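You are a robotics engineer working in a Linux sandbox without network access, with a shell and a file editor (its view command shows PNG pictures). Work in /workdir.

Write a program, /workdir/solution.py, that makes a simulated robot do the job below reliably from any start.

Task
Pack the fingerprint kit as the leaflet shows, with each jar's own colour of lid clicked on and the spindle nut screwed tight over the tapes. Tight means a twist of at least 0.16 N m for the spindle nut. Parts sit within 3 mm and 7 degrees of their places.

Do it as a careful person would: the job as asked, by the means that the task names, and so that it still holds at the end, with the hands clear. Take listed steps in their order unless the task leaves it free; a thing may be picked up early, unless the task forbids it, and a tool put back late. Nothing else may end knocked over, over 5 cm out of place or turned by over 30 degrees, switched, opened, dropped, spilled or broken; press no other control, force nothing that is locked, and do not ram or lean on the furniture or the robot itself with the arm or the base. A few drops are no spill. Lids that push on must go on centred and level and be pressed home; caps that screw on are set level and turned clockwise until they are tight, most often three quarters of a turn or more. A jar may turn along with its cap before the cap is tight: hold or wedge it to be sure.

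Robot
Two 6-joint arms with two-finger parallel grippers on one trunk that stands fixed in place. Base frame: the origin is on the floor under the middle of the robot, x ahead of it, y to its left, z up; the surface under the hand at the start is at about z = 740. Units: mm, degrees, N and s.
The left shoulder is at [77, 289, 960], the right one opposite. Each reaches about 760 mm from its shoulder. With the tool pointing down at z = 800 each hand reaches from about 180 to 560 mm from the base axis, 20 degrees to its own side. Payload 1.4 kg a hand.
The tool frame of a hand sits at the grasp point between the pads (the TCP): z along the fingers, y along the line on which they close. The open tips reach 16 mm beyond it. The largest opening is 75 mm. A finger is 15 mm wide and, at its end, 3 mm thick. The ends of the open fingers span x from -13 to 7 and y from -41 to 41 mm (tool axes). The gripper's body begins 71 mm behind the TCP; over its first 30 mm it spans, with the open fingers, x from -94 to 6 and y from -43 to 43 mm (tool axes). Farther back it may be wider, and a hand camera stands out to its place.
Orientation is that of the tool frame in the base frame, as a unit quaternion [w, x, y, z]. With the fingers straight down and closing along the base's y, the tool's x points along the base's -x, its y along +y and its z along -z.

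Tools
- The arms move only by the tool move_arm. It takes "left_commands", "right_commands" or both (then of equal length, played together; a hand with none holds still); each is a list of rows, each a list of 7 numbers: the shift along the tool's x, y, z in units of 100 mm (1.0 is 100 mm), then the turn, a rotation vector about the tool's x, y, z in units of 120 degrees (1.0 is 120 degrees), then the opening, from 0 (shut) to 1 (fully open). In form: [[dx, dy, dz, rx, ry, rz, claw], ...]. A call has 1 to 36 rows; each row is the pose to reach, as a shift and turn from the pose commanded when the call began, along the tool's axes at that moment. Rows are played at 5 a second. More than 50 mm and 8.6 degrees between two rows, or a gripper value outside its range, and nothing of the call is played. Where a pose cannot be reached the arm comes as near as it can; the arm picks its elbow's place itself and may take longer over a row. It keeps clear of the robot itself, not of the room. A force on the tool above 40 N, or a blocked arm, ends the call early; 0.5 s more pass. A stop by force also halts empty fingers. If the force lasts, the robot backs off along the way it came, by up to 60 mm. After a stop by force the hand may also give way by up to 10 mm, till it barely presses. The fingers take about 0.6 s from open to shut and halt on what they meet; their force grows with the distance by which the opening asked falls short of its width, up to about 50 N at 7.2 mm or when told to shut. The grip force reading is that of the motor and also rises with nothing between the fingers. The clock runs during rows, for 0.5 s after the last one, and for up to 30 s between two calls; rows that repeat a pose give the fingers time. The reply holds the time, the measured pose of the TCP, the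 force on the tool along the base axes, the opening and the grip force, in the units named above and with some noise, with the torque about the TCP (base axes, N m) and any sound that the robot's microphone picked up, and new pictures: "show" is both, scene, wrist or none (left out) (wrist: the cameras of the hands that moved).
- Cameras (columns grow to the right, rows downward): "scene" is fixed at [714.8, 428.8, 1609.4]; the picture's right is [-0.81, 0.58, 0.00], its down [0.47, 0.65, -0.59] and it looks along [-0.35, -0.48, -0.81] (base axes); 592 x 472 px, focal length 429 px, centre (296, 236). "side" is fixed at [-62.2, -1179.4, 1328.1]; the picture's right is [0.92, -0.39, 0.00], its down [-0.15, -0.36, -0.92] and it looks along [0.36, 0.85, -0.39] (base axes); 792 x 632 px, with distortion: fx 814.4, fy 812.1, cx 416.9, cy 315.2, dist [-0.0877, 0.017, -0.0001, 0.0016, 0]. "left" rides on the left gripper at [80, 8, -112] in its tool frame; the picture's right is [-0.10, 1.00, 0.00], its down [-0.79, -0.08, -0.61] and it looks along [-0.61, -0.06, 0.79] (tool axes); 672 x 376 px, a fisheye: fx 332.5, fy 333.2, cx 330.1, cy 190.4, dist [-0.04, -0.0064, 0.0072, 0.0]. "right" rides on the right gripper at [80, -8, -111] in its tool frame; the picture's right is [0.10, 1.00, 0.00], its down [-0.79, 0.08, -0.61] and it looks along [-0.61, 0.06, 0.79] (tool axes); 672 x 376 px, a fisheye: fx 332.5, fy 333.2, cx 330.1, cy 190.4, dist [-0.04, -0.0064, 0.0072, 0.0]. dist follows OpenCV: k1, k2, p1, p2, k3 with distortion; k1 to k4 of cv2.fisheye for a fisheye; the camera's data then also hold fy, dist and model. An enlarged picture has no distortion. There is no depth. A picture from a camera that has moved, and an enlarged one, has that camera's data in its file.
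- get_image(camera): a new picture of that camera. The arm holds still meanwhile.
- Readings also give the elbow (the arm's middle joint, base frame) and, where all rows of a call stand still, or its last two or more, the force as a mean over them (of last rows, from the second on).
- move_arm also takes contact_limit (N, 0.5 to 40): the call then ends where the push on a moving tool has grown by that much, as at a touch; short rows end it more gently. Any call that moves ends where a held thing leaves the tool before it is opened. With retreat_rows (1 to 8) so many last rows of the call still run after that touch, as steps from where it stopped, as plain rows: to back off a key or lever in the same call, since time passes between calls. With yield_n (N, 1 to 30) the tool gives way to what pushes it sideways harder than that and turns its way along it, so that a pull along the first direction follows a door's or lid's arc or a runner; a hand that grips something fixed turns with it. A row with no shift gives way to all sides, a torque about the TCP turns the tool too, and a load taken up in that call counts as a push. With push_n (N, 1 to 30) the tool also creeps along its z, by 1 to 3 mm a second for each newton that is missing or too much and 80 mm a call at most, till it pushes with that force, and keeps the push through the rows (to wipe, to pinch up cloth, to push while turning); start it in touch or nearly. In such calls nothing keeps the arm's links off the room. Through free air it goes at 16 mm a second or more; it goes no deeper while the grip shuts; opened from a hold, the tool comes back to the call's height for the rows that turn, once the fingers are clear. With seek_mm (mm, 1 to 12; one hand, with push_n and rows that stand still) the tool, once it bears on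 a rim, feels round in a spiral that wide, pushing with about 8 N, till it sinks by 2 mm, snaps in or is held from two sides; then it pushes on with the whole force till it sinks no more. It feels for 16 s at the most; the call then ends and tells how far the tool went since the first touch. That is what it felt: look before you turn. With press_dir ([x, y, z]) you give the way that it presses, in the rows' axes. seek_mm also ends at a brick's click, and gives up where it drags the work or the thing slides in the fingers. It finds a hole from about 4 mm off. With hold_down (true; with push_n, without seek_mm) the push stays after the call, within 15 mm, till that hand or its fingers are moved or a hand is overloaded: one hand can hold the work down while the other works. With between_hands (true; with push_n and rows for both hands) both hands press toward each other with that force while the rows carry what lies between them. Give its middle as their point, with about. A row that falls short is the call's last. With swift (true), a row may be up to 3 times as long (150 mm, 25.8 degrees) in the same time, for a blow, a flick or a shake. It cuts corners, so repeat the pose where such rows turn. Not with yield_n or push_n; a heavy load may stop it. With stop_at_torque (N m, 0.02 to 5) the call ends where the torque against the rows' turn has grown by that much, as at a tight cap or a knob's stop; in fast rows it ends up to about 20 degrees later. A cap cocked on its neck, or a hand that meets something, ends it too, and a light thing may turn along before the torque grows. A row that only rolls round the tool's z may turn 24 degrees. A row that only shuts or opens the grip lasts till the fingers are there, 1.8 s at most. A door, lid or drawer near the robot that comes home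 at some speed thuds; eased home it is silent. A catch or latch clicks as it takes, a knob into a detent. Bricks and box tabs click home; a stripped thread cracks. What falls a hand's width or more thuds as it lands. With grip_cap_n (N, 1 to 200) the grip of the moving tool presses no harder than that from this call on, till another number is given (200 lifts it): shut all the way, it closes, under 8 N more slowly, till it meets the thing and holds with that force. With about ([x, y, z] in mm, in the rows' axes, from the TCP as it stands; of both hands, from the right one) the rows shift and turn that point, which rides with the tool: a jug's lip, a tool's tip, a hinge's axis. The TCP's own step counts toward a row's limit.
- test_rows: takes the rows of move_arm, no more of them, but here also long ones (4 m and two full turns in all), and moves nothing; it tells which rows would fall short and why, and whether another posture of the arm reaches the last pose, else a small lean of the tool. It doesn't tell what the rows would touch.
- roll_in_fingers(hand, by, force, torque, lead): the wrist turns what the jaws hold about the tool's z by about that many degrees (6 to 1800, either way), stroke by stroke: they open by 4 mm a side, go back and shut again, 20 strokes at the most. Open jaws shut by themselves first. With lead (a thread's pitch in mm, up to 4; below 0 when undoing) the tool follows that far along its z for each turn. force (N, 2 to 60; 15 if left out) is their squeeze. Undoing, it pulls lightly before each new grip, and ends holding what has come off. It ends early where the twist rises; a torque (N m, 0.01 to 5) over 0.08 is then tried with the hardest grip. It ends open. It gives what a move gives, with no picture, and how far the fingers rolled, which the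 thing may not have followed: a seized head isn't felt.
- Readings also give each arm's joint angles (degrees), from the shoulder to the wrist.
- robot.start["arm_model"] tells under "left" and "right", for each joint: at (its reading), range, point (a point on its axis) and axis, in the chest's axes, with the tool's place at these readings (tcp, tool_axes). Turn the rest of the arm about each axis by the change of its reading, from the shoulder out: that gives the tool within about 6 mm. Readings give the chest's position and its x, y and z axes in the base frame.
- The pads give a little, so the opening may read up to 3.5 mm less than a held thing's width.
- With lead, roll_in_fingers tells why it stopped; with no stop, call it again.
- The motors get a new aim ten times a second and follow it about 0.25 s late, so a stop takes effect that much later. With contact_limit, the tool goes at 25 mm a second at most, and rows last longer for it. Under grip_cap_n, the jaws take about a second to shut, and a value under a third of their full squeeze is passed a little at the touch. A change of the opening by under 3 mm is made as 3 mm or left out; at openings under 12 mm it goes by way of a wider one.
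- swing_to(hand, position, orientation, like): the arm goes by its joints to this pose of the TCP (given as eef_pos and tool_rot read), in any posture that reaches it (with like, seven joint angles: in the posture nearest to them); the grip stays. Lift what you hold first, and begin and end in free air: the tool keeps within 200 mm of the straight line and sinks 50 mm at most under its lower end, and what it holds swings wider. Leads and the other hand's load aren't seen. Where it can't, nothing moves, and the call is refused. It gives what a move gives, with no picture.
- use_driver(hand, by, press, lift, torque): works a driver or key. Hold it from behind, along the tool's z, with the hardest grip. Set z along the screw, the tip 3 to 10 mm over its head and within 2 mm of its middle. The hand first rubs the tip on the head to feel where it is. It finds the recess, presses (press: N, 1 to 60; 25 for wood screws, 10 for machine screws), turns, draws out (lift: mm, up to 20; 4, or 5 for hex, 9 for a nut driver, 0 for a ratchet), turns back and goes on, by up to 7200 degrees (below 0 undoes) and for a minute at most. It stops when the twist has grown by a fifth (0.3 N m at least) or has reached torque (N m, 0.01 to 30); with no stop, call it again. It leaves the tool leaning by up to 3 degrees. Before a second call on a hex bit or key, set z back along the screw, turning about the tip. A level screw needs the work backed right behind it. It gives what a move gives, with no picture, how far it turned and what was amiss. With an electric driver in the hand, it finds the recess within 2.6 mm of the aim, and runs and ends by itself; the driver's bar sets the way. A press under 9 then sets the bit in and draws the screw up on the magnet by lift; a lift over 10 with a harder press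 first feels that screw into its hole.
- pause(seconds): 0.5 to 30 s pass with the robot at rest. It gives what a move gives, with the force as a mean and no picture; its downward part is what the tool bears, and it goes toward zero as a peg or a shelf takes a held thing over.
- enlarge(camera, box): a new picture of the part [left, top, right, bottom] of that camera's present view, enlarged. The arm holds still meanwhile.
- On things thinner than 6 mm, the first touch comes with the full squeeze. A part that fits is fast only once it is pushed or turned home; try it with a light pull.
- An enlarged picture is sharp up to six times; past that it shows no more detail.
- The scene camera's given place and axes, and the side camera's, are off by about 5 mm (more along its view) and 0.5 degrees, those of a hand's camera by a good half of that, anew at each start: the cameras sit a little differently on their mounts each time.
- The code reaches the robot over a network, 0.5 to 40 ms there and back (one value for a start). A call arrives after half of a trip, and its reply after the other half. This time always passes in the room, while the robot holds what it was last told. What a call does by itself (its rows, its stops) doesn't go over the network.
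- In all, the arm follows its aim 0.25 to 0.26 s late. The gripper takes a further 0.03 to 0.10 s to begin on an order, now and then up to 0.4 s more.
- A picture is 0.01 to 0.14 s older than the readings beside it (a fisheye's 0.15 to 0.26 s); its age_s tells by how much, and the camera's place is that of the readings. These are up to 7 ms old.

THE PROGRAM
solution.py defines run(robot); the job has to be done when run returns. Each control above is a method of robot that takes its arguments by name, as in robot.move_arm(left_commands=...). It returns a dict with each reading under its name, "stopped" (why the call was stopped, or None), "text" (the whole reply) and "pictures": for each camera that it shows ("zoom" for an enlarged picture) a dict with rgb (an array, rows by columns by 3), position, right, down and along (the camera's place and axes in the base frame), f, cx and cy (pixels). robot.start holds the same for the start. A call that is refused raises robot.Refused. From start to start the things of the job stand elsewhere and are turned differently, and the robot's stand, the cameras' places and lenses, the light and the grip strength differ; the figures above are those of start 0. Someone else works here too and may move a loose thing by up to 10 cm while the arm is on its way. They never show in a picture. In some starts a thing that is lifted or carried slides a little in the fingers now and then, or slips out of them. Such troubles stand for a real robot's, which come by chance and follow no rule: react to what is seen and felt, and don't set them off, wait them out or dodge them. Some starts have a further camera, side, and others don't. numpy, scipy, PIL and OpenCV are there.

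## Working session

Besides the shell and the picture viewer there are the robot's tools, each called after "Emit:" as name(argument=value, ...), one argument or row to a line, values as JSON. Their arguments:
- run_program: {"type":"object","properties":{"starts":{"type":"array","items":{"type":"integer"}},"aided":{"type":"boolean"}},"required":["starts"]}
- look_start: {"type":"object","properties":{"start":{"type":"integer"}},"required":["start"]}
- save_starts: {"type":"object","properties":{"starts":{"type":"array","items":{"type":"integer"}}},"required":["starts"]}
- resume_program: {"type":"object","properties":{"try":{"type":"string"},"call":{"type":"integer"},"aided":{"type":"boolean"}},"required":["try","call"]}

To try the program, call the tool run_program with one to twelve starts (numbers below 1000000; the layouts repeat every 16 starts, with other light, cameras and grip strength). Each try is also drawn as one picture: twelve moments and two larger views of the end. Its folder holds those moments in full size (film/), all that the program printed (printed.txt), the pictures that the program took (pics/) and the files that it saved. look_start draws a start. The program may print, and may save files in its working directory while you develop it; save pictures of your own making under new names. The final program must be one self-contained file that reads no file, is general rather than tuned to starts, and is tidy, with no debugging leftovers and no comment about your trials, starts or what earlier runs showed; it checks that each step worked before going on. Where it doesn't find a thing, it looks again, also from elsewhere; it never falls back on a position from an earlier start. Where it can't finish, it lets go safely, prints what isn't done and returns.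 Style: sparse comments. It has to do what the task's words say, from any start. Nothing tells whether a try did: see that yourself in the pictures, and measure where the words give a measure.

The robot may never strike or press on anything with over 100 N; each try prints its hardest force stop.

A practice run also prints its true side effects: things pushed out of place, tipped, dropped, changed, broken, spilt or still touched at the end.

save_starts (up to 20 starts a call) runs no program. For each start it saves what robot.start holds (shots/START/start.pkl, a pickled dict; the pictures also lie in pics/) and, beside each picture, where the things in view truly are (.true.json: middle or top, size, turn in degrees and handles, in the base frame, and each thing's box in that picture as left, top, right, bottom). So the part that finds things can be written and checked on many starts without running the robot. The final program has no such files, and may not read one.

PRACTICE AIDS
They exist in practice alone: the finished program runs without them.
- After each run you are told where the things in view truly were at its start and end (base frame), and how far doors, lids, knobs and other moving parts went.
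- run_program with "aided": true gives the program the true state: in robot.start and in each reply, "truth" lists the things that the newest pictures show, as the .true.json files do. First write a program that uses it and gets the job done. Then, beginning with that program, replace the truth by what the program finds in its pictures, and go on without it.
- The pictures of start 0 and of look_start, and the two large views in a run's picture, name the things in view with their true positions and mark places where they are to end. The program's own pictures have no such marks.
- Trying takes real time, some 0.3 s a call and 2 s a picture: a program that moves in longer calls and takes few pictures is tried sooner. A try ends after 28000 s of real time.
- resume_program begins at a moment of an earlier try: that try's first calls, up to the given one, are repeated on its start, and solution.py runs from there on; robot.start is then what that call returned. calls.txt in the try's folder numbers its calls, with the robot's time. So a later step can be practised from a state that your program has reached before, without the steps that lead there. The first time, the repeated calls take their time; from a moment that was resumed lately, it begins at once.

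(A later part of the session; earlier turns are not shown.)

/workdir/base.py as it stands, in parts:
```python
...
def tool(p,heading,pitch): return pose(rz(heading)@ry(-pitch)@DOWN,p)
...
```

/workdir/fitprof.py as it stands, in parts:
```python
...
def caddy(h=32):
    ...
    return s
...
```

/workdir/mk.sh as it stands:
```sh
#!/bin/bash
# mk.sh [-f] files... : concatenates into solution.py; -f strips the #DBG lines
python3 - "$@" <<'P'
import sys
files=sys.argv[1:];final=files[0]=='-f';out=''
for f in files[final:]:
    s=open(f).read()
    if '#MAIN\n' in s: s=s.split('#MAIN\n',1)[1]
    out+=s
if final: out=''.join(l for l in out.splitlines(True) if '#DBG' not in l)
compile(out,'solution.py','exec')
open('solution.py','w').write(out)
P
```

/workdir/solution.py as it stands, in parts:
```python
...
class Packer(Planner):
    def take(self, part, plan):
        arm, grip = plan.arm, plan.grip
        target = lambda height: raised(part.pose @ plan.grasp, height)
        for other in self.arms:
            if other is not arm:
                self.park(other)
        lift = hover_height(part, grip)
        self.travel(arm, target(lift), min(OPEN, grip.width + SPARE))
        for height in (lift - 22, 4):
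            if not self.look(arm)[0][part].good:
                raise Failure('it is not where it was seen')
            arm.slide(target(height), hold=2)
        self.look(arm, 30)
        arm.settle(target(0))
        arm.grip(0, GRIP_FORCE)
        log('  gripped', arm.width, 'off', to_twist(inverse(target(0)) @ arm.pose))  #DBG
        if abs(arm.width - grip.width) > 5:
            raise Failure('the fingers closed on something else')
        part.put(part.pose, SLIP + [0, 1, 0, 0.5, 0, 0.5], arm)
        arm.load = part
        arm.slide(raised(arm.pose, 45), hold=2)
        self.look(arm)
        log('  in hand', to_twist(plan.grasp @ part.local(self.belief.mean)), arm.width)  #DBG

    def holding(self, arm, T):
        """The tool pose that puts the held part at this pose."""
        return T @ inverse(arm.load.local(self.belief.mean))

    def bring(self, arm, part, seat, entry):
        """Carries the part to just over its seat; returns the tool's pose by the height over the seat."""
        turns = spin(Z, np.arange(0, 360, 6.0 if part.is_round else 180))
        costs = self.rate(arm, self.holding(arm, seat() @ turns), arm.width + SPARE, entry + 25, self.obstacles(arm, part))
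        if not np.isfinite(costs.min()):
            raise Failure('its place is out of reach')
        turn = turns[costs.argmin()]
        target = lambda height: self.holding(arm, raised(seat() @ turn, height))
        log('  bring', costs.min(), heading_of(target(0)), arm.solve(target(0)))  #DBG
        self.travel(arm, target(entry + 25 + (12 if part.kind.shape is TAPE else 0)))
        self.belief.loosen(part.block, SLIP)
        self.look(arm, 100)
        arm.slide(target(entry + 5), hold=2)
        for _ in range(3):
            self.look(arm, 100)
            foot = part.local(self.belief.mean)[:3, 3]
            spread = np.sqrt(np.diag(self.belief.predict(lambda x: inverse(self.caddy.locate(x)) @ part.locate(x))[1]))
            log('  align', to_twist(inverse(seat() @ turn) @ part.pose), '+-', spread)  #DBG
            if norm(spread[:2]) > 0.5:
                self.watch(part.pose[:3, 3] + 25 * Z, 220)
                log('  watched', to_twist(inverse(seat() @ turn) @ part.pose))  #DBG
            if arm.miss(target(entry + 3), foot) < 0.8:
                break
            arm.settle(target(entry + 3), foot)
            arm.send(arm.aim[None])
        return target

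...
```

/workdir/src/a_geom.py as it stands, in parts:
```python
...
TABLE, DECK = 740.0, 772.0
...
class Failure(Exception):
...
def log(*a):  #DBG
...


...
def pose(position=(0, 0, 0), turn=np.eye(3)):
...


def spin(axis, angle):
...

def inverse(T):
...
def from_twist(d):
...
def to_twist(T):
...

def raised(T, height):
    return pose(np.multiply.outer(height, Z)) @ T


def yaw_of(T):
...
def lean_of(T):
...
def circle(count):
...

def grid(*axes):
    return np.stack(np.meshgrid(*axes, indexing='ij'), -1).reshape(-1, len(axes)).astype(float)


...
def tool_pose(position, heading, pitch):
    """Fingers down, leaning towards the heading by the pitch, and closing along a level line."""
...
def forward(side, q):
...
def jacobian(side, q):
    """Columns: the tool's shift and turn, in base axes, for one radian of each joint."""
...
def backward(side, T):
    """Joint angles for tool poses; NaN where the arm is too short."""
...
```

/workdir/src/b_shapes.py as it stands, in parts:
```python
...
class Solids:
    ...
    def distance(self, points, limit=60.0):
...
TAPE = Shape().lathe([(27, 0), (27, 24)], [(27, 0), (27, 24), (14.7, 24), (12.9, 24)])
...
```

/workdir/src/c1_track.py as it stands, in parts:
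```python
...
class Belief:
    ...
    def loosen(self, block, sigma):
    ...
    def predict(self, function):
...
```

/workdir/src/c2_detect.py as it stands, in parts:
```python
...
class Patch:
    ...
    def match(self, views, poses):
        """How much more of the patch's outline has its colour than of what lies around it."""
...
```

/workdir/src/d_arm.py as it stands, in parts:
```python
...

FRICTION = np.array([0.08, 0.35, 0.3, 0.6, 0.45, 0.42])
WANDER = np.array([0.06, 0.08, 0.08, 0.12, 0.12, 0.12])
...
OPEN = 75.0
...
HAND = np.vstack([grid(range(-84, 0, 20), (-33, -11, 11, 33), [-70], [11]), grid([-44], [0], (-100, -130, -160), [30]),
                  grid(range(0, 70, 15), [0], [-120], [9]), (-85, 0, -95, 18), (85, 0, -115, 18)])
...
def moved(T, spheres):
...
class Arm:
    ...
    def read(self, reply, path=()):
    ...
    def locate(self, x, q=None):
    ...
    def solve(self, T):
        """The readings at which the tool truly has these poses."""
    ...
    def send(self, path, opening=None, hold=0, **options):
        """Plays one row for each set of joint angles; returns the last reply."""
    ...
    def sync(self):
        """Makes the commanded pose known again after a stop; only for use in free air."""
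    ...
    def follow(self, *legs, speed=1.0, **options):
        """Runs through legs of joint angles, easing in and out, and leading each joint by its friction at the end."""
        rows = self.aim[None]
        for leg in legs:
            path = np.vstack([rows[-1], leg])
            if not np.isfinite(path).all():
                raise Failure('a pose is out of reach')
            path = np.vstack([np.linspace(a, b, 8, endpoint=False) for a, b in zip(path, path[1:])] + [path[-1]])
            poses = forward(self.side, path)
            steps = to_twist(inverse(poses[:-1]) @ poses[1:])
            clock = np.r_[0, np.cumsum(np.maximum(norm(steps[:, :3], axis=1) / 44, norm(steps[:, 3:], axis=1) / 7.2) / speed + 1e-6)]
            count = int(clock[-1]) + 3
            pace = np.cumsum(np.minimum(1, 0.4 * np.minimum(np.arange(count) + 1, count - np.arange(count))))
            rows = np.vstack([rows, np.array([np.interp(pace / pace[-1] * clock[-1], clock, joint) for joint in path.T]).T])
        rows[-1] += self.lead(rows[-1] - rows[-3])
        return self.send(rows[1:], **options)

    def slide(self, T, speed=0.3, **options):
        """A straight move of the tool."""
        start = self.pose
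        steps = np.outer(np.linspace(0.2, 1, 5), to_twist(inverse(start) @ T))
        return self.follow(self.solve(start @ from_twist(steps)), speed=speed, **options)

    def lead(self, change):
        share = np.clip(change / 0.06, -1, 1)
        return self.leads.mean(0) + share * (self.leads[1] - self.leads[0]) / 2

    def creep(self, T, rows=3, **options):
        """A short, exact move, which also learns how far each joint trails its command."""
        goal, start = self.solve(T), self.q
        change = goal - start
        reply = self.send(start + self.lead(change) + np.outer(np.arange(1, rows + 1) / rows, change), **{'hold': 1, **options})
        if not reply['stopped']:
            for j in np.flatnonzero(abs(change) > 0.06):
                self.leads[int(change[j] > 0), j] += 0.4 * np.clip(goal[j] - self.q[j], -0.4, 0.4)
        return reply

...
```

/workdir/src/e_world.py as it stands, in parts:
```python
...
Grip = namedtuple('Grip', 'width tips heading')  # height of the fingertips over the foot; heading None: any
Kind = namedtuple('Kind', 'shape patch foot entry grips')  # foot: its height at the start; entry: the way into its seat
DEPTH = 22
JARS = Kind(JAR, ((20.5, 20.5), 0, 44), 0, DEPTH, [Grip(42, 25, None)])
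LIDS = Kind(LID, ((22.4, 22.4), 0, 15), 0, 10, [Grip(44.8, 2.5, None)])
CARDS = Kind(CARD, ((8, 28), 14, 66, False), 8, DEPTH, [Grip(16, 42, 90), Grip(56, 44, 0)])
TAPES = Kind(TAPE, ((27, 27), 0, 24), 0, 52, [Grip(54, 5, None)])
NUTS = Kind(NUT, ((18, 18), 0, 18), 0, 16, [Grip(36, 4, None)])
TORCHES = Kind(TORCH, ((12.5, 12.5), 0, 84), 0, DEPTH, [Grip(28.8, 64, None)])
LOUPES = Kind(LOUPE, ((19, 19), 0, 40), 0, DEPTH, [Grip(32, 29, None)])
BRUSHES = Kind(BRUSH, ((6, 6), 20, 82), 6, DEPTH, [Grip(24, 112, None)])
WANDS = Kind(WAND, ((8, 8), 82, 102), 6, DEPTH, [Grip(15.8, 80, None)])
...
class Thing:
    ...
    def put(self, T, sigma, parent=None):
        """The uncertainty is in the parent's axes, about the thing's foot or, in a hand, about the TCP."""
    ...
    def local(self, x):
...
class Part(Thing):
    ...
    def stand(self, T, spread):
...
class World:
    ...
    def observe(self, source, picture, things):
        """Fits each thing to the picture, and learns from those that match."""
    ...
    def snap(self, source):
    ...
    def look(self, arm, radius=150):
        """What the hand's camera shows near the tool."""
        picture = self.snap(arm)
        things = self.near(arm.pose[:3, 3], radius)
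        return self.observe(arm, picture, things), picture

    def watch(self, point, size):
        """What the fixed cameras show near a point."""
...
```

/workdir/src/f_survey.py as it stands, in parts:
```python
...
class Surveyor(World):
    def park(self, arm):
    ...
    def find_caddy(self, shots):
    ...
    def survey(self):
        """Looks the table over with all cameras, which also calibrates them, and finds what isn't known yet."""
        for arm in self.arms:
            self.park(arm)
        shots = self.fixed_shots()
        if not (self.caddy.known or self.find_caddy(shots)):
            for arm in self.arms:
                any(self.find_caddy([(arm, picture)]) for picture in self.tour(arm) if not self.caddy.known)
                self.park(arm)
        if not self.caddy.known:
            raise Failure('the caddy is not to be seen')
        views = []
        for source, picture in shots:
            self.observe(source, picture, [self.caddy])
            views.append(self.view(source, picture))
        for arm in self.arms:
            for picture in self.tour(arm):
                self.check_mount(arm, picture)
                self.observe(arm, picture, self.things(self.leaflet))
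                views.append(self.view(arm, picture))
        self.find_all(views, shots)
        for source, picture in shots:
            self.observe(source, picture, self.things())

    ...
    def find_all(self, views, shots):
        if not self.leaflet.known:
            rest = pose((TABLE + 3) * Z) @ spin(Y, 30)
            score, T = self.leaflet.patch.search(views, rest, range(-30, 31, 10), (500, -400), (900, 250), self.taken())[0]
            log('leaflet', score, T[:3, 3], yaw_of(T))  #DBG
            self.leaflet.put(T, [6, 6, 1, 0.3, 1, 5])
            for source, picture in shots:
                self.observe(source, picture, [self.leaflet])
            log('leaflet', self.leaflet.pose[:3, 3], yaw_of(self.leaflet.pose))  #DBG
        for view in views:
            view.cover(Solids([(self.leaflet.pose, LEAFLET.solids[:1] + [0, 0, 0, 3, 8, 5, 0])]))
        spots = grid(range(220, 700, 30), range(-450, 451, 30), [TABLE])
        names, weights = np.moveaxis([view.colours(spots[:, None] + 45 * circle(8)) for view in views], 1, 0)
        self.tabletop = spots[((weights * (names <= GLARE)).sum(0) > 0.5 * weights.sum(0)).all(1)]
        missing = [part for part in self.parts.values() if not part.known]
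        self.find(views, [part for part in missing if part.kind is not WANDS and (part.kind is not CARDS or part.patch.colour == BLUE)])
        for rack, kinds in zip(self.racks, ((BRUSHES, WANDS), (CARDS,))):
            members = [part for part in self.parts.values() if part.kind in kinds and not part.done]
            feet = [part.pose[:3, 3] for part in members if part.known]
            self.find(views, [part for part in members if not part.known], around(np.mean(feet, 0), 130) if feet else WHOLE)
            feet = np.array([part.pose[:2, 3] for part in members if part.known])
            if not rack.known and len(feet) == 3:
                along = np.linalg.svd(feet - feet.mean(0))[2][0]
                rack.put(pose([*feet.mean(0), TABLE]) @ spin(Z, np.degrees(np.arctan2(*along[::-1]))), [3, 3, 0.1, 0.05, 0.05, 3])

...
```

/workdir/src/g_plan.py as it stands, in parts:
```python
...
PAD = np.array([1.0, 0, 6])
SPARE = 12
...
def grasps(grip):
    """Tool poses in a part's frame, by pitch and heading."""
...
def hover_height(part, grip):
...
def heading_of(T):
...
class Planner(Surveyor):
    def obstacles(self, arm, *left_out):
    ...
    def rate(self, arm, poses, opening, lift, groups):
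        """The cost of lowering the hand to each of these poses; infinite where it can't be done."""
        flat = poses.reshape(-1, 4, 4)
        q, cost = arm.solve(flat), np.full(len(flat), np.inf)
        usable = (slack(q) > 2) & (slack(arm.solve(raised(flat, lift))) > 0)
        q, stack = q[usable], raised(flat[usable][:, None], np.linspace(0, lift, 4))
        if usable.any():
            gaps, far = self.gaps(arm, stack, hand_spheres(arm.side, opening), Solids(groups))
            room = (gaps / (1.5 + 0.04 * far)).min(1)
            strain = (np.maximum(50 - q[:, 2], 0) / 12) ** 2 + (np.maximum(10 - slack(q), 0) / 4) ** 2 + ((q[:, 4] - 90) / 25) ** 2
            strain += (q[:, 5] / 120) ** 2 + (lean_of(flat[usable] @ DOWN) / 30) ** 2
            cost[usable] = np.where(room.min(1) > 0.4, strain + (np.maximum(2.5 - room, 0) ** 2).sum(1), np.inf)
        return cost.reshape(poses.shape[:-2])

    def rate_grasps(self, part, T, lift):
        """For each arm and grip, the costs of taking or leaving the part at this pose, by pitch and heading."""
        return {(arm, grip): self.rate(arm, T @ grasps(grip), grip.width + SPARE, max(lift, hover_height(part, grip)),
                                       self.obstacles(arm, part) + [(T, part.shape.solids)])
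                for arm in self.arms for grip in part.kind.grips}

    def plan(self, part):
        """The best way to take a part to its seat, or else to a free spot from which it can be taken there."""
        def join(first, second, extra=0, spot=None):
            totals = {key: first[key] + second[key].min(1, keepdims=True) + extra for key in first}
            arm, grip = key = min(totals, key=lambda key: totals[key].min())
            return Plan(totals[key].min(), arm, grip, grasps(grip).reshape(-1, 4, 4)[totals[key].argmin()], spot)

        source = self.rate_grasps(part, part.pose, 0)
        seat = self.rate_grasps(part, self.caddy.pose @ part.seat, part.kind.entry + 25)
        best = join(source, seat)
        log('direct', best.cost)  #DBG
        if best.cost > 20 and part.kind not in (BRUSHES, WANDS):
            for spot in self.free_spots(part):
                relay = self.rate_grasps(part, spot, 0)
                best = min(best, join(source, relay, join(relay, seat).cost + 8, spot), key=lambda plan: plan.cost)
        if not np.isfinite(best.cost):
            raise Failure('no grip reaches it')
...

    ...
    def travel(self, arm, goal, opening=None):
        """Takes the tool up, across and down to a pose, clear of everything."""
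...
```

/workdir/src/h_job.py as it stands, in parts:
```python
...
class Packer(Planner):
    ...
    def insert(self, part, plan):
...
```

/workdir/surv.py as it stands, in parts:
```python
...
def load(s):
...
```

```bash
cd /workdir
cat > exp_servo.py <<'E'
from h_job import *
#MAIN
def run(robot):
    w=Packer(robot);rec=[];rng=np.random.default_rng(0)
    for a in w.arms: w.park(a)
    for a,p,h,pit in ((w.arms[0],(270,330),0,0),(w.arms[1],(410,-215),10,30)):
        a.follow([a.solve(tool_pose((*p,900),h,pit))],opening=0);a.slide(tool_pose((*p,810),h,pit),hold=1)
        a.slide(tool_pose((*p,720),h,pit),speed=.1,contact_limit=4)
        T=forward(a.side,a.q);a.slide(raised(a.pose,20));a.sync()
        a.follow([backward(a.side,raised(T,-2))],speed=.1,hold=1)
        for i in range(14):
            c=backward(a.side,raised(T,-2-min(i,6)*1.2))+rng.normal(size=6)*[.3,.1,.1,.8,1.5,3]*(i>3)
            r=a.send(np.linspace(a.aim,c,4)[1:],hold=3)
            if r['stopped']: break
            rec.append((a.side,c.copy(),a.q.copy(),a.force,a.torque))
        a.slide(raised(a.pose,60));a.sync();a.follow([a.solve(tool_pose((*p,930),h,pit))]);w.park(a)
    pickle.dump(rec,open('servo.pkl','wb'))
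E
./mk.sh src/[a-h]*.py exp_servo.py
```

```text
(no output)
```

Emit:
run_program(
  starts=[0,16],
)

```text
start 0: the program ran to its end; ended at 93 s after 50 calls; force stops 0; side effects: none; picture: runs/017_start0/film.png
truly, at the start (base frame, mm): kit caddy middle [383.0, -36.0, 788.0], turned 5.0 degrees; powder jar middle [244.0, 143.0, 763.0], turned -52.0 degrees; powder jar middle [378.0, 354.0, 763.0], turned -165.0 degrees; powder jar middle [554.0, 276.0, 763.0], turned 99.0 degrees; powder brush middle [454.0, 245.0, 813.0], turned -94.0 degrees; powder brush middle [447.0, 141.0, 813.0], turned -94.0 degrees; magnetic wand middle [451.0, 193.0, 797.0], turned -94.0 degrees; card pack middle [407.0, -379.0, 781.0], turned -120.0 degrees; card pack middle [383.0, -421.0, 781.0], turned -120.0 degrees; ink box middle [431.0, -337.0, 781.0], turned -120.0 degrees; ultraviolet torch middle [553.0, -347.0, 783.0], turned 137.0 degrees; brass loupe middle [547.0, -223.0, 762.0], turned -136.0 degrees; lifting tape roll middle [271.0, -316.0, 752.0], turned 0.0 degrees; lifting tape roll middle [232.0, -424.0, 752.0], turned -110.0 degrees; jar lid middle [370.0, 265.0, 747.0], turned 87.0 degrees; jar lid middle [360.0, 162.0, 747.0], turned -32.0 degrees
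truly, at the end (base frame, mm): kit caddy middle [383.0, -36.0, 788.0], turned 5.0 degrees; powder jar middle [244.0, 143.0, 763.0], turned -52.0 degrees; powder jar middle [378.0, 354.0, 763.0], turned -165.0 degrees; powder jar middle [554.0, 276.0, 763.0], turned 99.0 degrees; powder brush middle [454.0, 245.0, 813.0], turned -94.0 degrees; powder brush middle [447.0, 141.0, 813.0], turned -94.0 degrees; magnetic wand middle [451.0, 193.0, 797.0], turned -94.0 degrees; card pack middle [407.0, -379.0, 781.0], turned -120.0 degrees; card pack middle [383.0, -421.0, 781.0], turned -120.0 degrees; ink box middle [431.0, -337.0, 781.0], turned -120.0 degrees; ultraviolet torch middle [553.0, -347.0, 783.0], turned 137.0 degrees; brass loupe middle [547.0, -223.0, 762.0], turned -136.0 degrees; lifting tape roll middle [271.0, -316.0, 752.0], turned 0.0 degrees; lifting tape roll middle [232.0, -424.0, 752.0], turned -110.0 degrees; jar lid middle [370.0, 265.0, 747.0], turned 87.0 degrees; jar lid middle [360.0, 162.0, 747.0], turned -32.0 degrees

start 16: the program ran to its end; ended at 92 s after 50 calls; force stops 0; side effects: none; picture: runs/017_start16/film.png
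truly, at the start (base frame, mm): kit caddy middle [383.0, -36.0, 788.0], turned 5.0 degrees; powder jar middle [244.0, 143.0, 763.0], turned -52.0 degrees; powder jar middle [378.0, 354.0, 763.0], turned -165.0 degrees; powder jar middle [554.0, 276.0, 763.0], turned 99.0 degrees; powder brush middle [454.0, 245.0, 813.0], turned -94.0 degrees; powder brush middle [447.0, 141.0, 813.0], turned -94.0 degrees; magnetic wand middle [451.0, 193.0, 797.0], turned -94.0 degrees; card pack middle [407.0, -379.0, 781.0], turned -120.0 degrees; card pack middle [383.0, -421.0, 781.0], turned -120.0 degrees; ink box middle [431.0, -337.0, 781.0], turned -120.0 degrees; ultraviolet torch middle [553.0, -347.0, 783.0], turned 137.0 degrees; brass loupe middle [547.0, -223.0, 762.0], turned -136.0 degrees; lifting tape roll middle [271.0, -316.0, 752.0], turned 0.0 degrees; lifting tape roll middle [232.0, -424.0, 752.0], turned -110.0 degrees; jar lid middle [370.0, 265.0, 747.0], turned 87.0 degrees; jar lid middle [360.0, 162.0, 747.0], turned -32.0 degrees
truly, at the end (base frame, mm): kit caddy middle [383.0, -36.0, 788.0], turned 5.0 degrees; powder jar middle [244.0, 143.0, 763.0], turned -52.0 degrees; powder jar middle [378.0, 354.0, 763.0], turned -165.0 degrees; powder jar middle [554.0, 276.0, 763.0], turned 99.0 degrees; powder brush middle [454.0, 245.0, 813.0], turned -94.0 degrees; powder brush middle [447.0, 141.0, 813.0], turned -94.0 degrees; magnetic wand middle [451.0, 193.0, 797.0], turned -94.0 degrees; card pack middle [407.0, -379.0, 781.0], turned -120.0 degrees; card pack middle [383.0, -421.0, 781.0], turned -120.0 degrees; ink box middle [431.0, -337.0, 781.0], turned -120.0 degrees; ultraviolet torch middle [553.0, -347.0, 783.0], turned 137.0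 degrees; brass loupe middle [547.0, -223.0, 762.0], turned -136.0 degrees; lifting tape roll middle [271.0, -316.0, 752.0], turned 0.0 degrees; lifting tape roll middle [232.0, -424.0, 752.0], turned -110.0 degrees; jar lid middle [370.0, 265.0, 747.0], turned 87.0 degrees; jar lid middle [360.0, 162.0, 747.0], turned -32.0 degrees
```

```bash
cd /workdir && python3 -c "
import sys;sys.path.insert(0,'src')
from a_geom import *
np.set_printoptions(suppress=True,precision=2,linewidth=220,formatter={'float':lambda v:'%5.2f'%v})
for s in (0,16):
  A=pickle.load(open(f'runs/017_start{s}/servo.pkl','rb'))
  L=[];Tq=[]
  for side,c,q,f,t in A:
    J=jacobian(side,q);tau=-(J[:3].T@f/1000+J[3:].T@t);L.append(c-q);Tq.append(tau)
    if s==0: print(side,c-q,tau,f,t)
  L=np.array(L);Tq=np.array(Tq);S=np.array([a[0] for a in A])
  for side in (1,-1):
    k=[np.polyfit(L[S==side,j],Tq[S==side,j],1) for j in range(6)]
    print(s,side,'K Nm/rad',np.array(k)[:,0]*57.3,'off',np.array(k)[:,1],'res',np.array([np.std(Tq[S==side,j]-np.polyval(k[j],L[S==side,j])) for j in range(6)]))
"
```

```text
1 [-0.06  0.52 -0.34 -0.51 -0.04  0.03] [-0.00  1.70  0.37 -0.77 -0.04 -0.04] [-1.30 -0.30 10.30] [ 0.02 -0.04  0.02]
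1 [-0.12  0.62 -0.01 -1.16 -0.02 -0.01] [ 0.03  1.32 -0.23 -1.03 -0.03 -0.01] [-2.50 -0.20  9.60] [-0.03 -0.04  0.00]
1 [-0.17  0.72  0.13 -1.56 -0.07  0.04] [ 0.01  3.19  1.28 -0.96 -0.11  0.03] [-0.80  0.10 17.40] [ 0.00 -0.09 -0.03]
1 [-0.08  0.81  0.32 -2.05 -0.12  0.02] [-0.20  4.47  2.18 -1.06  0.10 -0.06] [ 0.20 -1.00 23.30] [-0.03 -0.10  0.01]
1 [ 0.01  0.85  0.34 -3.34 -0.73  0.60] [ 0.21  5.03  3.38 -0.51 -0.34  0.10] [ 2.80  1.60 23.70] [ 0.02 -0.02 -0.04]
1 [-0.28  0.95  0.47 -2.65  0.07  0.86] [-0.21  5.42  3.30 -0.77 -0.06  0.15] [ 2.20  0.00 26.30] [-0.03 -0.12 -0.15]
1 [-0.09  0.78  0.69 -2.31 -2.15  1.76] [ 0.11  6.38  4.36 -0.51 -0.42  0.25] [ 3.90  2.00 29.40] [ 0.08 -0.14 -0.18]
1 [-0.04  1.06  0.53 -3.58  0.32  1.22] [-0.08  6.56  4.50 -0.61 -0.20  0.23] [ 4.30  1.00 30.70] [-0.09 -0.03 -0.16]
1 [-0.17  0.87  0.66 -4.33 -1.47 -1.52] [ 0.26  6.42  3.88 -0.94 -0.32 -0.17] [ 2.70  0.60 31.20] [ 0.10 -0.12  0.21]
1 [ 0.02  0.91  0.53 -2.94 -1.00 -1.09] [ 0.03  6.69  4.68 -0.45 -0.16 -0.15] [ 4.60  0.20 30.60] [ 0.15 -0.14  0.12]
1 [ 0.08  1.07  0.53 -3.71  0.78 -0.04] [-0.21  6.15  3.66 -0.97  0.00  0.03] [ 2.40 -0.40 30.30] [-0.01 -0.11 -0.06]
1 [-0.14  0.82  0.52 -5.05 -0.55  1.33] [-0.02  6.17  3.15 -1.39 -0.31  0.26] [ 1.00  1.10 31.90] [-0.04 -0.12 -0.21]
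1 [-0.11  0.90  0.41 -4.10 -1.67  1.59] [ 0.14  6.08  3.57 -0.94 -0.43  0.25] [ 2.00  1.80 29.90] [ 0.01 -0.17 -0.17]
1 [-0.09  0.77  0.73 -4.14 -0.45 -1.80] [-0.13  6.28  3.61 -1.04 -0.01 -0.23] [ 2.30 -1.10 30.90] [ 0.10 -0.18  0.16]
-1 [-0.09  0.42  0.01 -0.89 -0.02 -0.32] [-0.47  2.54  0.55 -0.21  0.18 -0.08] [-3.90  0.50 10.10] [-0.06  0.12 -0.05]
-1 [-0.08  0.63  0.06 -1.20 -0.01 -0.31] [-0.20  2.96  0.71 -0.24  0.03 -0.03] [-4.00 -0.30 11.80] [-0.11  0.20 -0.05]
-1 [-0.06  0.83  0.04 -1.41 -0.01 -0.30] [-0.78  4.30  0.99 -0.35  0.30 -0.10] [-6.30  0.80 17.20] [-0.12  0.27 -0.05]
-1 [-0.06  1.01  0.03 -1.61 -0.00 -0.31] [-0.37  5.18  1.58 -0.20  0.11 -0.06] [-5.90 -0.30 20.00] [-0.13  0.35 -0.05]
-1 [-0.24  1.22  0.01 -1.74  0.64  0.22] [-0.86  6.12  1.53 -0.41  0.36 -0.06] [-8.30  0.40 24.20] [-0.17  0.37  0.00]
-1 [-0.02  1.28  0.25 -1.59  0.76  0.67] [-0.31  8.22  3.37  0.27  0.16  0.09] [-6.30 -1.10 29.90] [-0.09  0.50  0.12]
-1 [-0.03  1.33  0.37 -3.57  0.04 -0.95] [-0.17  8.09  2.20 -0.46 -0.05 -0.04] [-9.60 -1.70 31.70] [-0.23  0.53 -0.10]
-1 [-0.12  1.25  0.35 -3.30 -0.50  1.08] [ 0.41  8.48  2.64 -0.24 -0.21  0.18] [-8.50 -3.70 32.40] [-0.19  0.50  0.10]
-1 [ 0.02  1.31  0.34 -1.88  1.37  0.60] [-0.40  8.55  3.14  0.02  0.18  0.12] [-7.50 -1.20 31.90] [-0.10  0.56  0.15]
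-1 [-0.28  1.43  0.36 -2.27  0.60 -1.38] [-0.94  8.74  3.35  0.11  0.41 -0.21] [-7.90  1.10 32.30] [-0.18  0.54 -0.13]
-1 [ 0.11  1.41  0.14 -2.65 -0.84  0.53] [ 0.46  7.70  1.79 -0.57 -0.20  0.08] [-9.80 -3.90 30.50] [-0.14  0.41 -0.01]
-1 [-0.08  1.30  0.19 -2.69  0.88 -1.37] [-0.24  8.04  2.39 -0.32  0.06 -0.14] [-9.00 -1.20 31.10] [-0.16  0.54 -0.14]
-1 [-0.06  1.30  0.27 -4.36  1.15  0.71] [-0.16  7.52  0.62 -1.26  0.05  0.15] [-13.40 -3.40 32.00] [-0.09  0.44  0.14]
-1 [-0.00  1.24  0.53 -2.45  1.23 -1.17] [-0.98  8.59  3.39  0.18  0.47 -0.25] [-7.50  1.30 31.50] [-0.10  0.55 -0.12]
0 1 K Nm/rad [-0.20 536.26 262.39  2.96  9.36  8.34] off [-0.01 -2.65  1.17 -0.70 -0.08  0.02] res [ 0.15  1.08  0.68  0.25  0.10  0.03]
0 -1 K Nm/rad [127.13 387.60 272.34 12.95 10.83  8.43] off [-0.20 -0.92  1.02  0.25  0.06 -0.00] res [ 0.37  0.67  0.68  0.30  0.16  0.05]
16 1 K Nm/rad [-1.23 393.65 257.92  4.40 11.04  9.03] off [-0.02 -0.55  1.30 -0.56 -0.06  0.01] res [ 0.25  0.85  0.63  0.24  0.15  0.04]
16 -1 K Nm/rad [77.77 343.73 28.80 12.91  4.30  7.51] off [-0.12  0.92  1.80  0.15 -0.00  0.03] res [ 0.15  0.33  0.91  0.30  0.09  0.03]
```

```bash
cd /workdir
python3 - <<'E'
import re
s=open('src/d_arm.py').read()
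s=s.replace("FRICTION = np.array([0.08, 0.35, 0.3, 0.6, 0.45, 0.42])","FRICTION = np.array([0.04, 0.3, 0.15, 0.55, 0.4, 0.45])\nSTIFFNESS = np.array([5.2, 6.1, 4.5, 0.38, 0.18, 0.16])")
a=s.index("    def slide(self");b=s.index("    def lead(self")
s=s[:a]+'''    def slide(self, T, point=np.zeros(3), step=12, hold=2, **options):
        """A straight move that brings a point of the tool to its place; wrist joints that are nearly right stay put."""
        start, goal = self.pose, self.solve(T)
        still = abs(goal - self.q) < [0, 0, 0, 0, 0.6, 0.6]
        near = self.locate(self.belief.mean, np.where(still, self.q, goal))
        way = to_twist(inverse(start) @ pose(spot(T, point) - spot(near, point)) @ near)
        count = int(max(norm(way[:3]), 5 * norm(way[3:])) / step) + 3 if np.isfinite(way).all() else 1
        path = self.solve(start @ from_twist(np.outer(easing(count), way)))
        self.goal = np.where(still, self.q, path[-1])
        return self.send(path + np.where(still, self.aim - path[-1], self.lead(path[-1] - self.q)), hold=hold, **options)

'''+s[b:]
a=s.index("    def creep(self")
s=s[:a]+'''    def lower(self, T, point=np.zeros(3), tolerance=np.inf):
        """Comes down to a pose in free air, anew if it lands too far aside, and learns how far the joints trail."""
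        for attempt in range(4):
            if attempt:
                self.slide(raised(T, 8), point, hold=0)
            start = self.q
            if self.slide(T, point)['stopped']:
                raise Failure('the arm was stopped on its way down')
            for j in np.flatnonzero(abs(self.goal - start) > 0.4):
                self.leads[int(self.goal[j] > start[j]), j] += 0.4 * np.clip(self.goal[j] - self.q[j], -0.4, 0.4)
            miss = spot(self.pose, point) - spot(T, point)
            log('    lower', miss, 'dq', self.goal - start, 'err', self.goal - self.q)  #DBG
            if norm(miss[:2]) < tolerance and abs(miss[2]) < 2 * tolerance:
                break

    def bear(self, force=np.zeros(3), torque=np.zeros(3), point=np.zeros(3), rows=1, **options):
        """Aims each joint beyond its reading by as much as gives this force and torque at a point of the tool."""
        rates = jacobian(self.side, backward(self.side, self.pose))
        effort = rates.T @ np.r_[force / 1000, torque + np.cross(self.pose[:3, :3] @ point, force) / 1000]
        return self.send(np.linspace(self.aim, self.q + effort / STIFFNESS, rows + 1)[1:], **options)

    def grip(self, opening, force=200):
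        """Opens or shuts the fingers with the arm at ease."""
        self.bear(opening=opening, hold=3, grip_cap_n=force)
'''
s=s.replace("""            count = int(clock[-1]) + 3
            pace = np.cumsum(np.minimum(1, 0.4 * np.minimum(np.arange(count) + 1, count - np.arange(count))))
            rows = np.vstack([rows, np.array([np.interp(pace / pace[-1] * clock[-1], clock, joint) for joint in path.T]).T])
""","""            moments = easing(int(clock[-1]) + 3) * clock[-1]
            rows = np.vstack([rows, np.array([np.interp(moments, clock, joint) for joint in path.T]).T])
""")
open('src/d_arm.py','w').write(s)

s=open('src/a_geom.py').read()
s=s.replace('''def raised(''','''def spot(T, point):
    return T[:3, :3] @ point + T[:3, 3]


def raised(''')
s=s.replace('''def grid(''','''def easing(count):
    pace = np.cumsum(np.minimum(1, 0.4 * np.minimum(np.arange(count) + 1, count - np.arange(count))))
    return pace / pace[-1]


def grid(''')
open('src/a_geom.py','w').write(s)

s=open('src/e_world.py').read()
s=s.replace("DEPTH = 22","DEPTH = 20")
open('src/e_world.py','w').write(s)

s=open('src/g_plan.py').read()
s=s.replace("strain + (np.maximum(2.5 - room, 0) ** 2).sum(1), np.inf)","strain + 3 * np.maximum(2.5 - room.min(1), 0) ** 2 + np.maximum(2.5 - room, 0).mean(1) * 10, np.inf)")
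a=s.index("        return {(arm, grip): self.rate(");b=s.index("    def plan(self")
s=s[:a]+'''        costs = {}
        for arm in self.arms:
            for grip in part.kind.grips:
                palm = moved(grasps(grip), HAND)
                fits = (Solids([(pose(), part.shape.solids)]).distance(palm[..., :3]) - palm[..., 3]).min(-1) > 3
                cost = self.rate(arm, T @ grasps(grip), grip.width + SPARE, max(lift, hover_height(part, grip)), self.obstacles(arm, part))
                costs[arm, grip] = np.where(fits, cost, np.inf)
        return costs

'''+s[b:]
s=s.replace("spot","site").replace("free site","free site")
open('src/g_plan.py','w').write(s)
E
grep -n "site" src/g_plan.py | head -30; sed -i 's/pl\.spot/pl.site/g' off.py; grep -n "spot" src/c2_detect.py src/c1_track.py src/f_survey.py | head
```

```text
10:Plan = namedtuple('Plan', 'cost arm grip grasp site')
82:        """The best way to take a part to its seat, or else to a free site from which it can be taken there."""
83:        def join(first, second, extra=0, site=None):
86:            return Plan(totals[key].min(), arm, grip, grasps(grip).reshape(-1, 4, 4)[totals[key].argmin()], site)
93:            for site in self.free_sites(part):
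94:                relay = self.rate_grasps(part, site, 0)
95:                best = min(best, join(source, relay, join(relay, seat).cost + 8, site), key=lambda plan: plan.cost)
98:        log('plan', part.name, best.cost, best.arm.name, best.grip, 'pitch', np.degrees(np.arcsin(-best.grasp[2, 0])), 'heading', heading_of(part.pose @ best.grasp), 'site', None if best.site is None else best.site[:2, 3], 'q', best.arm.solve(part.pose @ best.grasp))  #DBG
101:    def free_sites(self, part):
105:        merit, sites = np.where(room > 50, room - np.maximum(reach, 450) / 3, -np.inf), []
106:        while len(sites) < 8 and np.isfinite(merit).any():
107:            sites.append(self.tabletop[merit.argmax()])
108:            merit[norm(self.tabletop - sites[-1], axis=1) < 70] = -np.inf
109:        return pose(np.reshape(sites, (-1, 3)))
src/c2_detect.py:73:    def spots(self, views, height, low, high, taken):
src/c2_detect.py:75:        spots, total, weight = grid(xs, ys, [height]), 0, 0.1
src/c2_detect.py:76:        for names, weights in (view.colours(spots) for view in views):
src/c2_detect.py:80:        order = np.argsort(-np.where(taken.distance(spots, 5) > 3, peaks.ravel(), -1))
src/c2_detect.py:81:        return spots[order[:250]]
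src/c2_detect.py:86:        spots = self.spots(views, centre[2], low, high, taken)[::1 + len(yaws) // 4]
src/c2_detect.py:88:        rows = np.array([(*spot, yaw) for spot in spots for yaw in yaws])
src/c1_track.py:54:        spots = pixels + shifts[:, None]
src/c1_track.py:55:        size, gain = contrast(*sample(image, np.stack([spots - step * normals, spots + step * normals])), darkens)
src/c1_track.py:56:        scores = (np.minimum(size * gain, 0.35) / 0.35 * picture.holds(spots)).mean(1)
```

```bash
cd /workdir && sed -i 's/\bspot(/locus(/g' src/a_geom.py src/d_arm.py && python3 - <<'E'
s=open('src/f_survey.py').read()
s=s.replace("""        if not (self.caddy.known or self.find_caddy(shots)):
""","""        if not (self.caddy.known and any(self.observe(*shot, [self.caddy])[self.caddy].good for shot in shots) or self.find_caddy(shots)):
""")
s=s.replace("""        missing = [part for part in self.parts.values() if not part.known]
""","""        for part in self.parts.values():
            if part.known and not part.done and part.patch.match(views, part.pose[None])[0] < 0.15:
                log('lost', part.name, part.patch.match(views, part.pose[None]))  #DBG
                part.base = None
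        missing = [part for part in self.parts.values() if not part.known]
""")
open('src/f_survey.py','w').write(s)
E
cat > src/h_job.py <<'E'
from g_plan import *
#MAIN


# ---------------------------------------------------------------- the job

SLIP = np.array([1.5, 0.2, 1.5, 0.4, 2.5, 0.4])
SEATED = [0.7, 0.7, 2.5, 1.5, 1.5, 1.0]


class Packer(Planner):
    def take(self, part, plan):
        arm, grip = plan.arm, plan.grip
        target = lambda height: raised(part.pose @ plan.grasp, height)
        for other in self.arms:
            if other is not arm:
                self.park(other)
        lift = hover_height(part, grip)
        self.travel(arm, target(lift), min(OPEN, grip.width + SPARE))
        for height, tolerance in ((lift - 20, np.inf), (0, 1.5)):
            self.belief.loosen(part.block, [2, 2, 0, 0, 0, 0 if part.is_round else 2])
            if not self.look(arm)[part].good:
                part.base = None
                raise Failure('it is not where it was seen')
            arm.lower(target(height), PAD, tolerance)
        arm.grip(0, part.kind.squeeze)
        log('  gripped', arm.width, 'off', to_twist(inverse(target(0)) @ arm.pose))  #DBG
        if abs(arm.width - grip.width) > 5:
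            raise Failure('the fingers closed on something else')
        self.origin = part.pose
        part.put(part.pose, SLIP + [0, 1, 0, 0.5, 0, 0.5], arm)
        arm.load = part
        arm.slide(raised(arm.pose, 30))
        self.check_load(arm)
        log('  in hand', to_twist(plan.grasp @ part.local(self.belief.mean)), arm.width)  #DBG

    def check_load(self, arm):
        """Measures how the part sits in the fingers."""
        part = arm.load
        for looseness in (1, 3):
            self.belief.loosen(part.block, looseness * SLIP)
            fits = self.look(arm, 100)
            if fits[part].good:
                return fits
        raise Failure('it is not to be seen in the hand')

    def holding(self, arm, T):
        """The tool pose that puts the held part at this pose."""
        return T @ inverse(arm.load.local(self.belief.mean))

    def bring(self, arm, seat, entry):
        """Carries the held part to over its seat; returns the tool's pose by the part's height over the seat."""
        part = arm.load
        turns = spin(Z, np.arange(0, 360, 6.0 if part.is_round else 180))
        for spare in (1, 4, 8):
            costs = self.rate(arm, self.holding(arm, raised(seat() @ turns, spare)), arm.width + SPARE, entry + 25, self.obstacles(arm, part))
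            if np.isfinite(costs.min()):
                break
        else:
            raise Failure('its place is out of reach')
        turn = turns[costs.argmin()]
        target = lambda height: self.holding(arm, raised(seat() @ turn, height))
        log('  bring', spare, costs.min(), heading_of(target(0)), arm.solve(target(0)))  #DBG
        self.travel(arm, target(entry + 26 + 12 * (part.kind.shape is TAPE)))
        return target

    def foot(self, arm):
        return arm.load.local(self.belief.mean)[:3, 3]

    def offset(self, part):
        return (inverse(self.caddy.pose @ part.seat) @ part.pose)[:3, 3]

    def release(self, arm, plan, parent):
        part = arm.load
        resting = part.pose
        arm.grip(arm.width + SPARE)
        arm.load = None
        part.put(resting, SEATED, parent)
        arm.slide(raised(arm.pose, hover_height(part, plan.grip)))
        return self.look(arm, 100)[part]

    def set_down(self, plan, site):
        arm, part = plan.arm, plan.arm.load
        target = self.bring(arm, lambda: site, 0)
        for height in (10, -1):
            self.check_load(arm)
            arm.slide(target(height), self.foot(arm), step=6)
        self.release(arm, plan, None)
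        part.stand(pose([*part.pose[:2, 3], TABLE]) @ spin(Z, yaw_of(part.pose)), 1.5)

    def enter(self, arm, target, entry):
        """Lowers the held part into the mouth of its seat."""
        part = arm.load
        for aside in [0 * X, 0 * X, *1.6 * circle(5)]:
            for height, tolerance in ((entry + 13, np.inf), (entry + 3, 0.9)):
                if not self.check_load(arm)[self.caddy].good:
                    raise Failure('the caddy is not where it was seen')
                spread = np.sqrt(np.diag(self.belief.predict(lambda x: inverse(self.caddy.locate(x)) @ part.locate(x))[1]))
                log('  align', self.offset(part), lean_of(part.pose), '+-', spread)  #DBG
                if norm(spread[:2]) > 0.5:
                    self.watch(part.pose[:3, 3] + 25 * Z, 220)
                    log('  watched', self.offset(part))  #DBG
                arm.lower(pose(aside) @ target(height), self.foot(arm), tolerance)
            arm.slide(pose(aside) @ target(entry - 8), self.foot(arm), step=3)
            log('  entered', self.offset(part), entry - 8, 'force', arm.force)  #DBG
            if self.offset(part)[2] < entry - 5.5 or part.kind in (LIDS, NUTS):
                return
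            arm.slide(target(entry + 24))
        raise Failure('it does not go in')

    def press(self, arm, part):
        for force in (12, 24, 33):
            reply = arm.bear(-force * Z, point=self.foot(arm), rows=3, hold=2)
            log('  press', force, self.offset(part), lean_of(part.pose), arm.force, arm.torque)  #DBG
        self.check_load(arm)
        log('  pressed', self.offset(part), lean_of(part.pose))  #DBG

    def insert(self, plan):
        arm, part = plan.arm, plan.arm.load
        target = self.bring(arm, lambda: self.caddy.pose @ part.seat, part.kind.entry)
        self.enter(arm, target, part.kind.entry)
        if part.kind is LIDS:
            self.press(arm, part)
        elif part.kind is NUTS:
            self.screw(arm, part)
        else:
            arm.slide(target(-2), self.foot(arm), step=5)
            log('  down', self.offset(part), 'force', arm.force)  #DBG
        fit = self.release(arm, plan, self.caddy)
        log('  seated', fit.good, self.offset(part), lean_of(part.pose))  #DBG
        part.done = True

    def recover(self):
        for arm in self.arms:
            if arm.load:
                raise RuntimeError('holding')
            if arm.pose[2, 3] < 900:
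                arm.sync()
                arm.grip(max(arm.opening, arm.width + SPARE))
                arm.slide(raised(arm.pose, 30))
        self.survey()

    def pack(self, part):
        for _ in range(4):
            try:
                if not part.known:
                    raise Failure('it is not to be seen')
                plan = self.plan(part)
                self.take(part, plan)
                if plan.site is None:
                    return self.insert(plan)
                self.set_down(plan, plan.site)
            except Failure as failure:
                log('FAILURE', part.name, failure)  #DBG
                print(f'{part.name}: {failure}')
                self.recover()
E
python3 - <<'E'
s=open('src/e_world.py').read()
s=s.replace("'shape patch foot entry grips')","'shape patch foot entry squeeze grips')")
import re
for k,f in dict(JARS=25,LIDS=50,CARDS=14,TAPES=14,NUTS=20,TORCHES=20,LOUPES=20,BRUSHES=10,WANDS=20).items():
    s=re.sub(r'(?m)^(%s = Kind\(.*), \[Grip'%k, lambda m: m.group(0), s)
    i=s.index('\n'+k+' = Kind(');j=s.index(', [Grip',i)
    s=s[:j]+', %d'%f+s[j:]
s=s.replace("""        picture = self.snap(arm)
        things = self.near(arm.pose[:3, 3], radius)
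        return self.observe(arm, picture, things), picture
""","""        return self.observe(arm, self.snap(arm), self.near(arm.pose[:3, 3], radius))
""")
open('src/e_world.py','w').write(s)
E
grep -n "Kind(" src/e_world.py
cat > exp.py <<'E'
from h_job import *
#MAIN
def run(robot):
    w=Packer(robot);w.survey()
    for part in w.parts.values():
        if part.name=='spindle nut': continue
        log('=====',part.name,time.process_time())
        try: w.pack(part)
        except RuntimeError as e: return
    for a in w.arms: w.park(a)
E
./mk.sh src/[a-h]*.py exp.py
cat > lg.sh <<'E'
#!/bin/bash
# lg.sh run_start [pattern] : log without per-fit lines
sed -n '/=====/,$p' runs/$1/log.txt | grep -v '^      \|^   shot\|^direct\|^found\|^leaflet' | cut -c1-190
E
chmod +x lg.sh
```

```text
10:JARS = Kind(JAR, ((20.5, 20.5), 0, 44), 0, DEPTH, 25, [Grip(42, 25, None)])
11:LIDS = Kind(LID, ((22.4, 22.4), 0, 15), 0, 10, 50, [Grip(44.8, 2.5, None)])
12:CARDS = Kind(CARD, ((8, 28), 14, 66, False), 8, DEPTH, 14, [Grip(16, 42, 90), Grip(56, 44, 0)])
13:TAPES = Kind(TAPE, ((27, 27), 0, 24), 0, 52, 14, [Grip(54, 5, None)])
14:NUTS = Kind(NUT, ((18, 18), 0, 18), 0, 16, 20, [Grip(36, 4, None)])
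15:TORCHES = Kind(TORCH, ((12.5, 12.5), 0, 84), 0, DEPTH, 20, [Grip(28.8, 64, None)])
16:LOUPES = Kind(LOUPE, ((19, 19), 0, 40), 0, DEPTH, 20, [Grip(32, 29, None)])
17:BRUSHES = Kind(BRUSH, ((6, 6), 20, 82), 6, DEPTH, 10, [Grip(24, 112, None)])
18:WANDS = Kind(WAND, ((8, 8), 82, 102), 6, DEPTH, 20, [Grip(15.8, 80, None)])
```

Emit:
run_program(
  starts=[0],
)

```text
start 0: the program ran to its end; ended at 416 s after 220 calls; force stops 0; side effects: fk lid black is still touched; picture: runs/018_start0/film.png
truly, at the start (base frame, mm): kit caddy middle [383.0, -36.0, 788.0], turned 5.0 degrees; powder jar middle [244.0, 143.0, 763.0], turned -52.0 degrees; powder jar middle [378.0, 354.0, 763.0], turned -165.0 degrees; powder jar middle [554.0, 276.0, 763.0], turned 99.0 degrees; powder brush middle [454.0, 245.0, 813.0], turned -94.0 degrees; powder brush middle [447.0, 141.0, 813.0], turned -94.0 degrees; magnetic wand middle [451.0, 193.0, 797.0], turned -94.0 degrees; card pack middle [407.0, -379.0, 781.0], turned -120.0 degrees; card pack middle [383.0, -421.0, 781.0], turned -120.0 degrees; ink box middle [431.0, -337.0, 781.0], turned -120.0 degrees; ultraviolet torch middle [553.0, -347.0, 783.0], turned 137.0 degrees; brass loupe middle [547.0, -223.0, 762.0], turned -136.0 degrees; lifting tape roll middle [271.0, -316.0, 752.0], turned 0.0 degrees; lifting tape roll middle [232.0, -424.0, 752.0], turned -110.0 degrees; jar lid middle [370.0, 265.0, 747.0], turned 87.0 degrees; jar lid middle [360.0, 162.0, 747.0], turned -32.0 degrees
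truly, at the end (base frame, mm): kit caddy middle [383.0, -36.0, 788.0], turned 5.0 degrees; powder jar middle [262.0, -88.0, 775.0], turned -65.0 degrees; powder jar middle [327.0, -82.0, 775.0], turned -172.0 degrees; powder jar middle [391.0, -75.0, 775.0], turned 56.0 degrees; powder brush middle [454.0, 245.0, 813.0], turned -94.0 degrees; powder brush middle [447.0, 141.0, 813.0], turned -94.0 degrees; magnetic wand middle [451.0, 193.0, 797.0], turned -94.0 degrees; card pack middle [407.0, -379.0, 781.0], turned -120.0 degrees; card pack middle [383.0, -421.0, 781.0], turned -120.0 degrees; ink box middle [431.0, -337.0, 781.0], turned -120.0 degrees; ultraviolet torch middle [553.0, -347.0, 783.0], turned 137.0 degrees; brass loupe middle [547.0, -223.0, 762.0], turned -136.0 degrees; lifting tape roll middle [271.0, -316.0, 752.0], turned 0.0 degrees; lifting tape roll middle [232.0, -424.0, 752.0], turned -110.0 degrees; jar lid middle [262.0, -88.0, 795.0], turned -22.0 degrees; jar lid middle [360.0, 162.0, 747.0], turned -32.0 degrees
black jar: it is not where it was seen
black jar: it is not where it was seen
black lid: it is not to be seen in the hand
```

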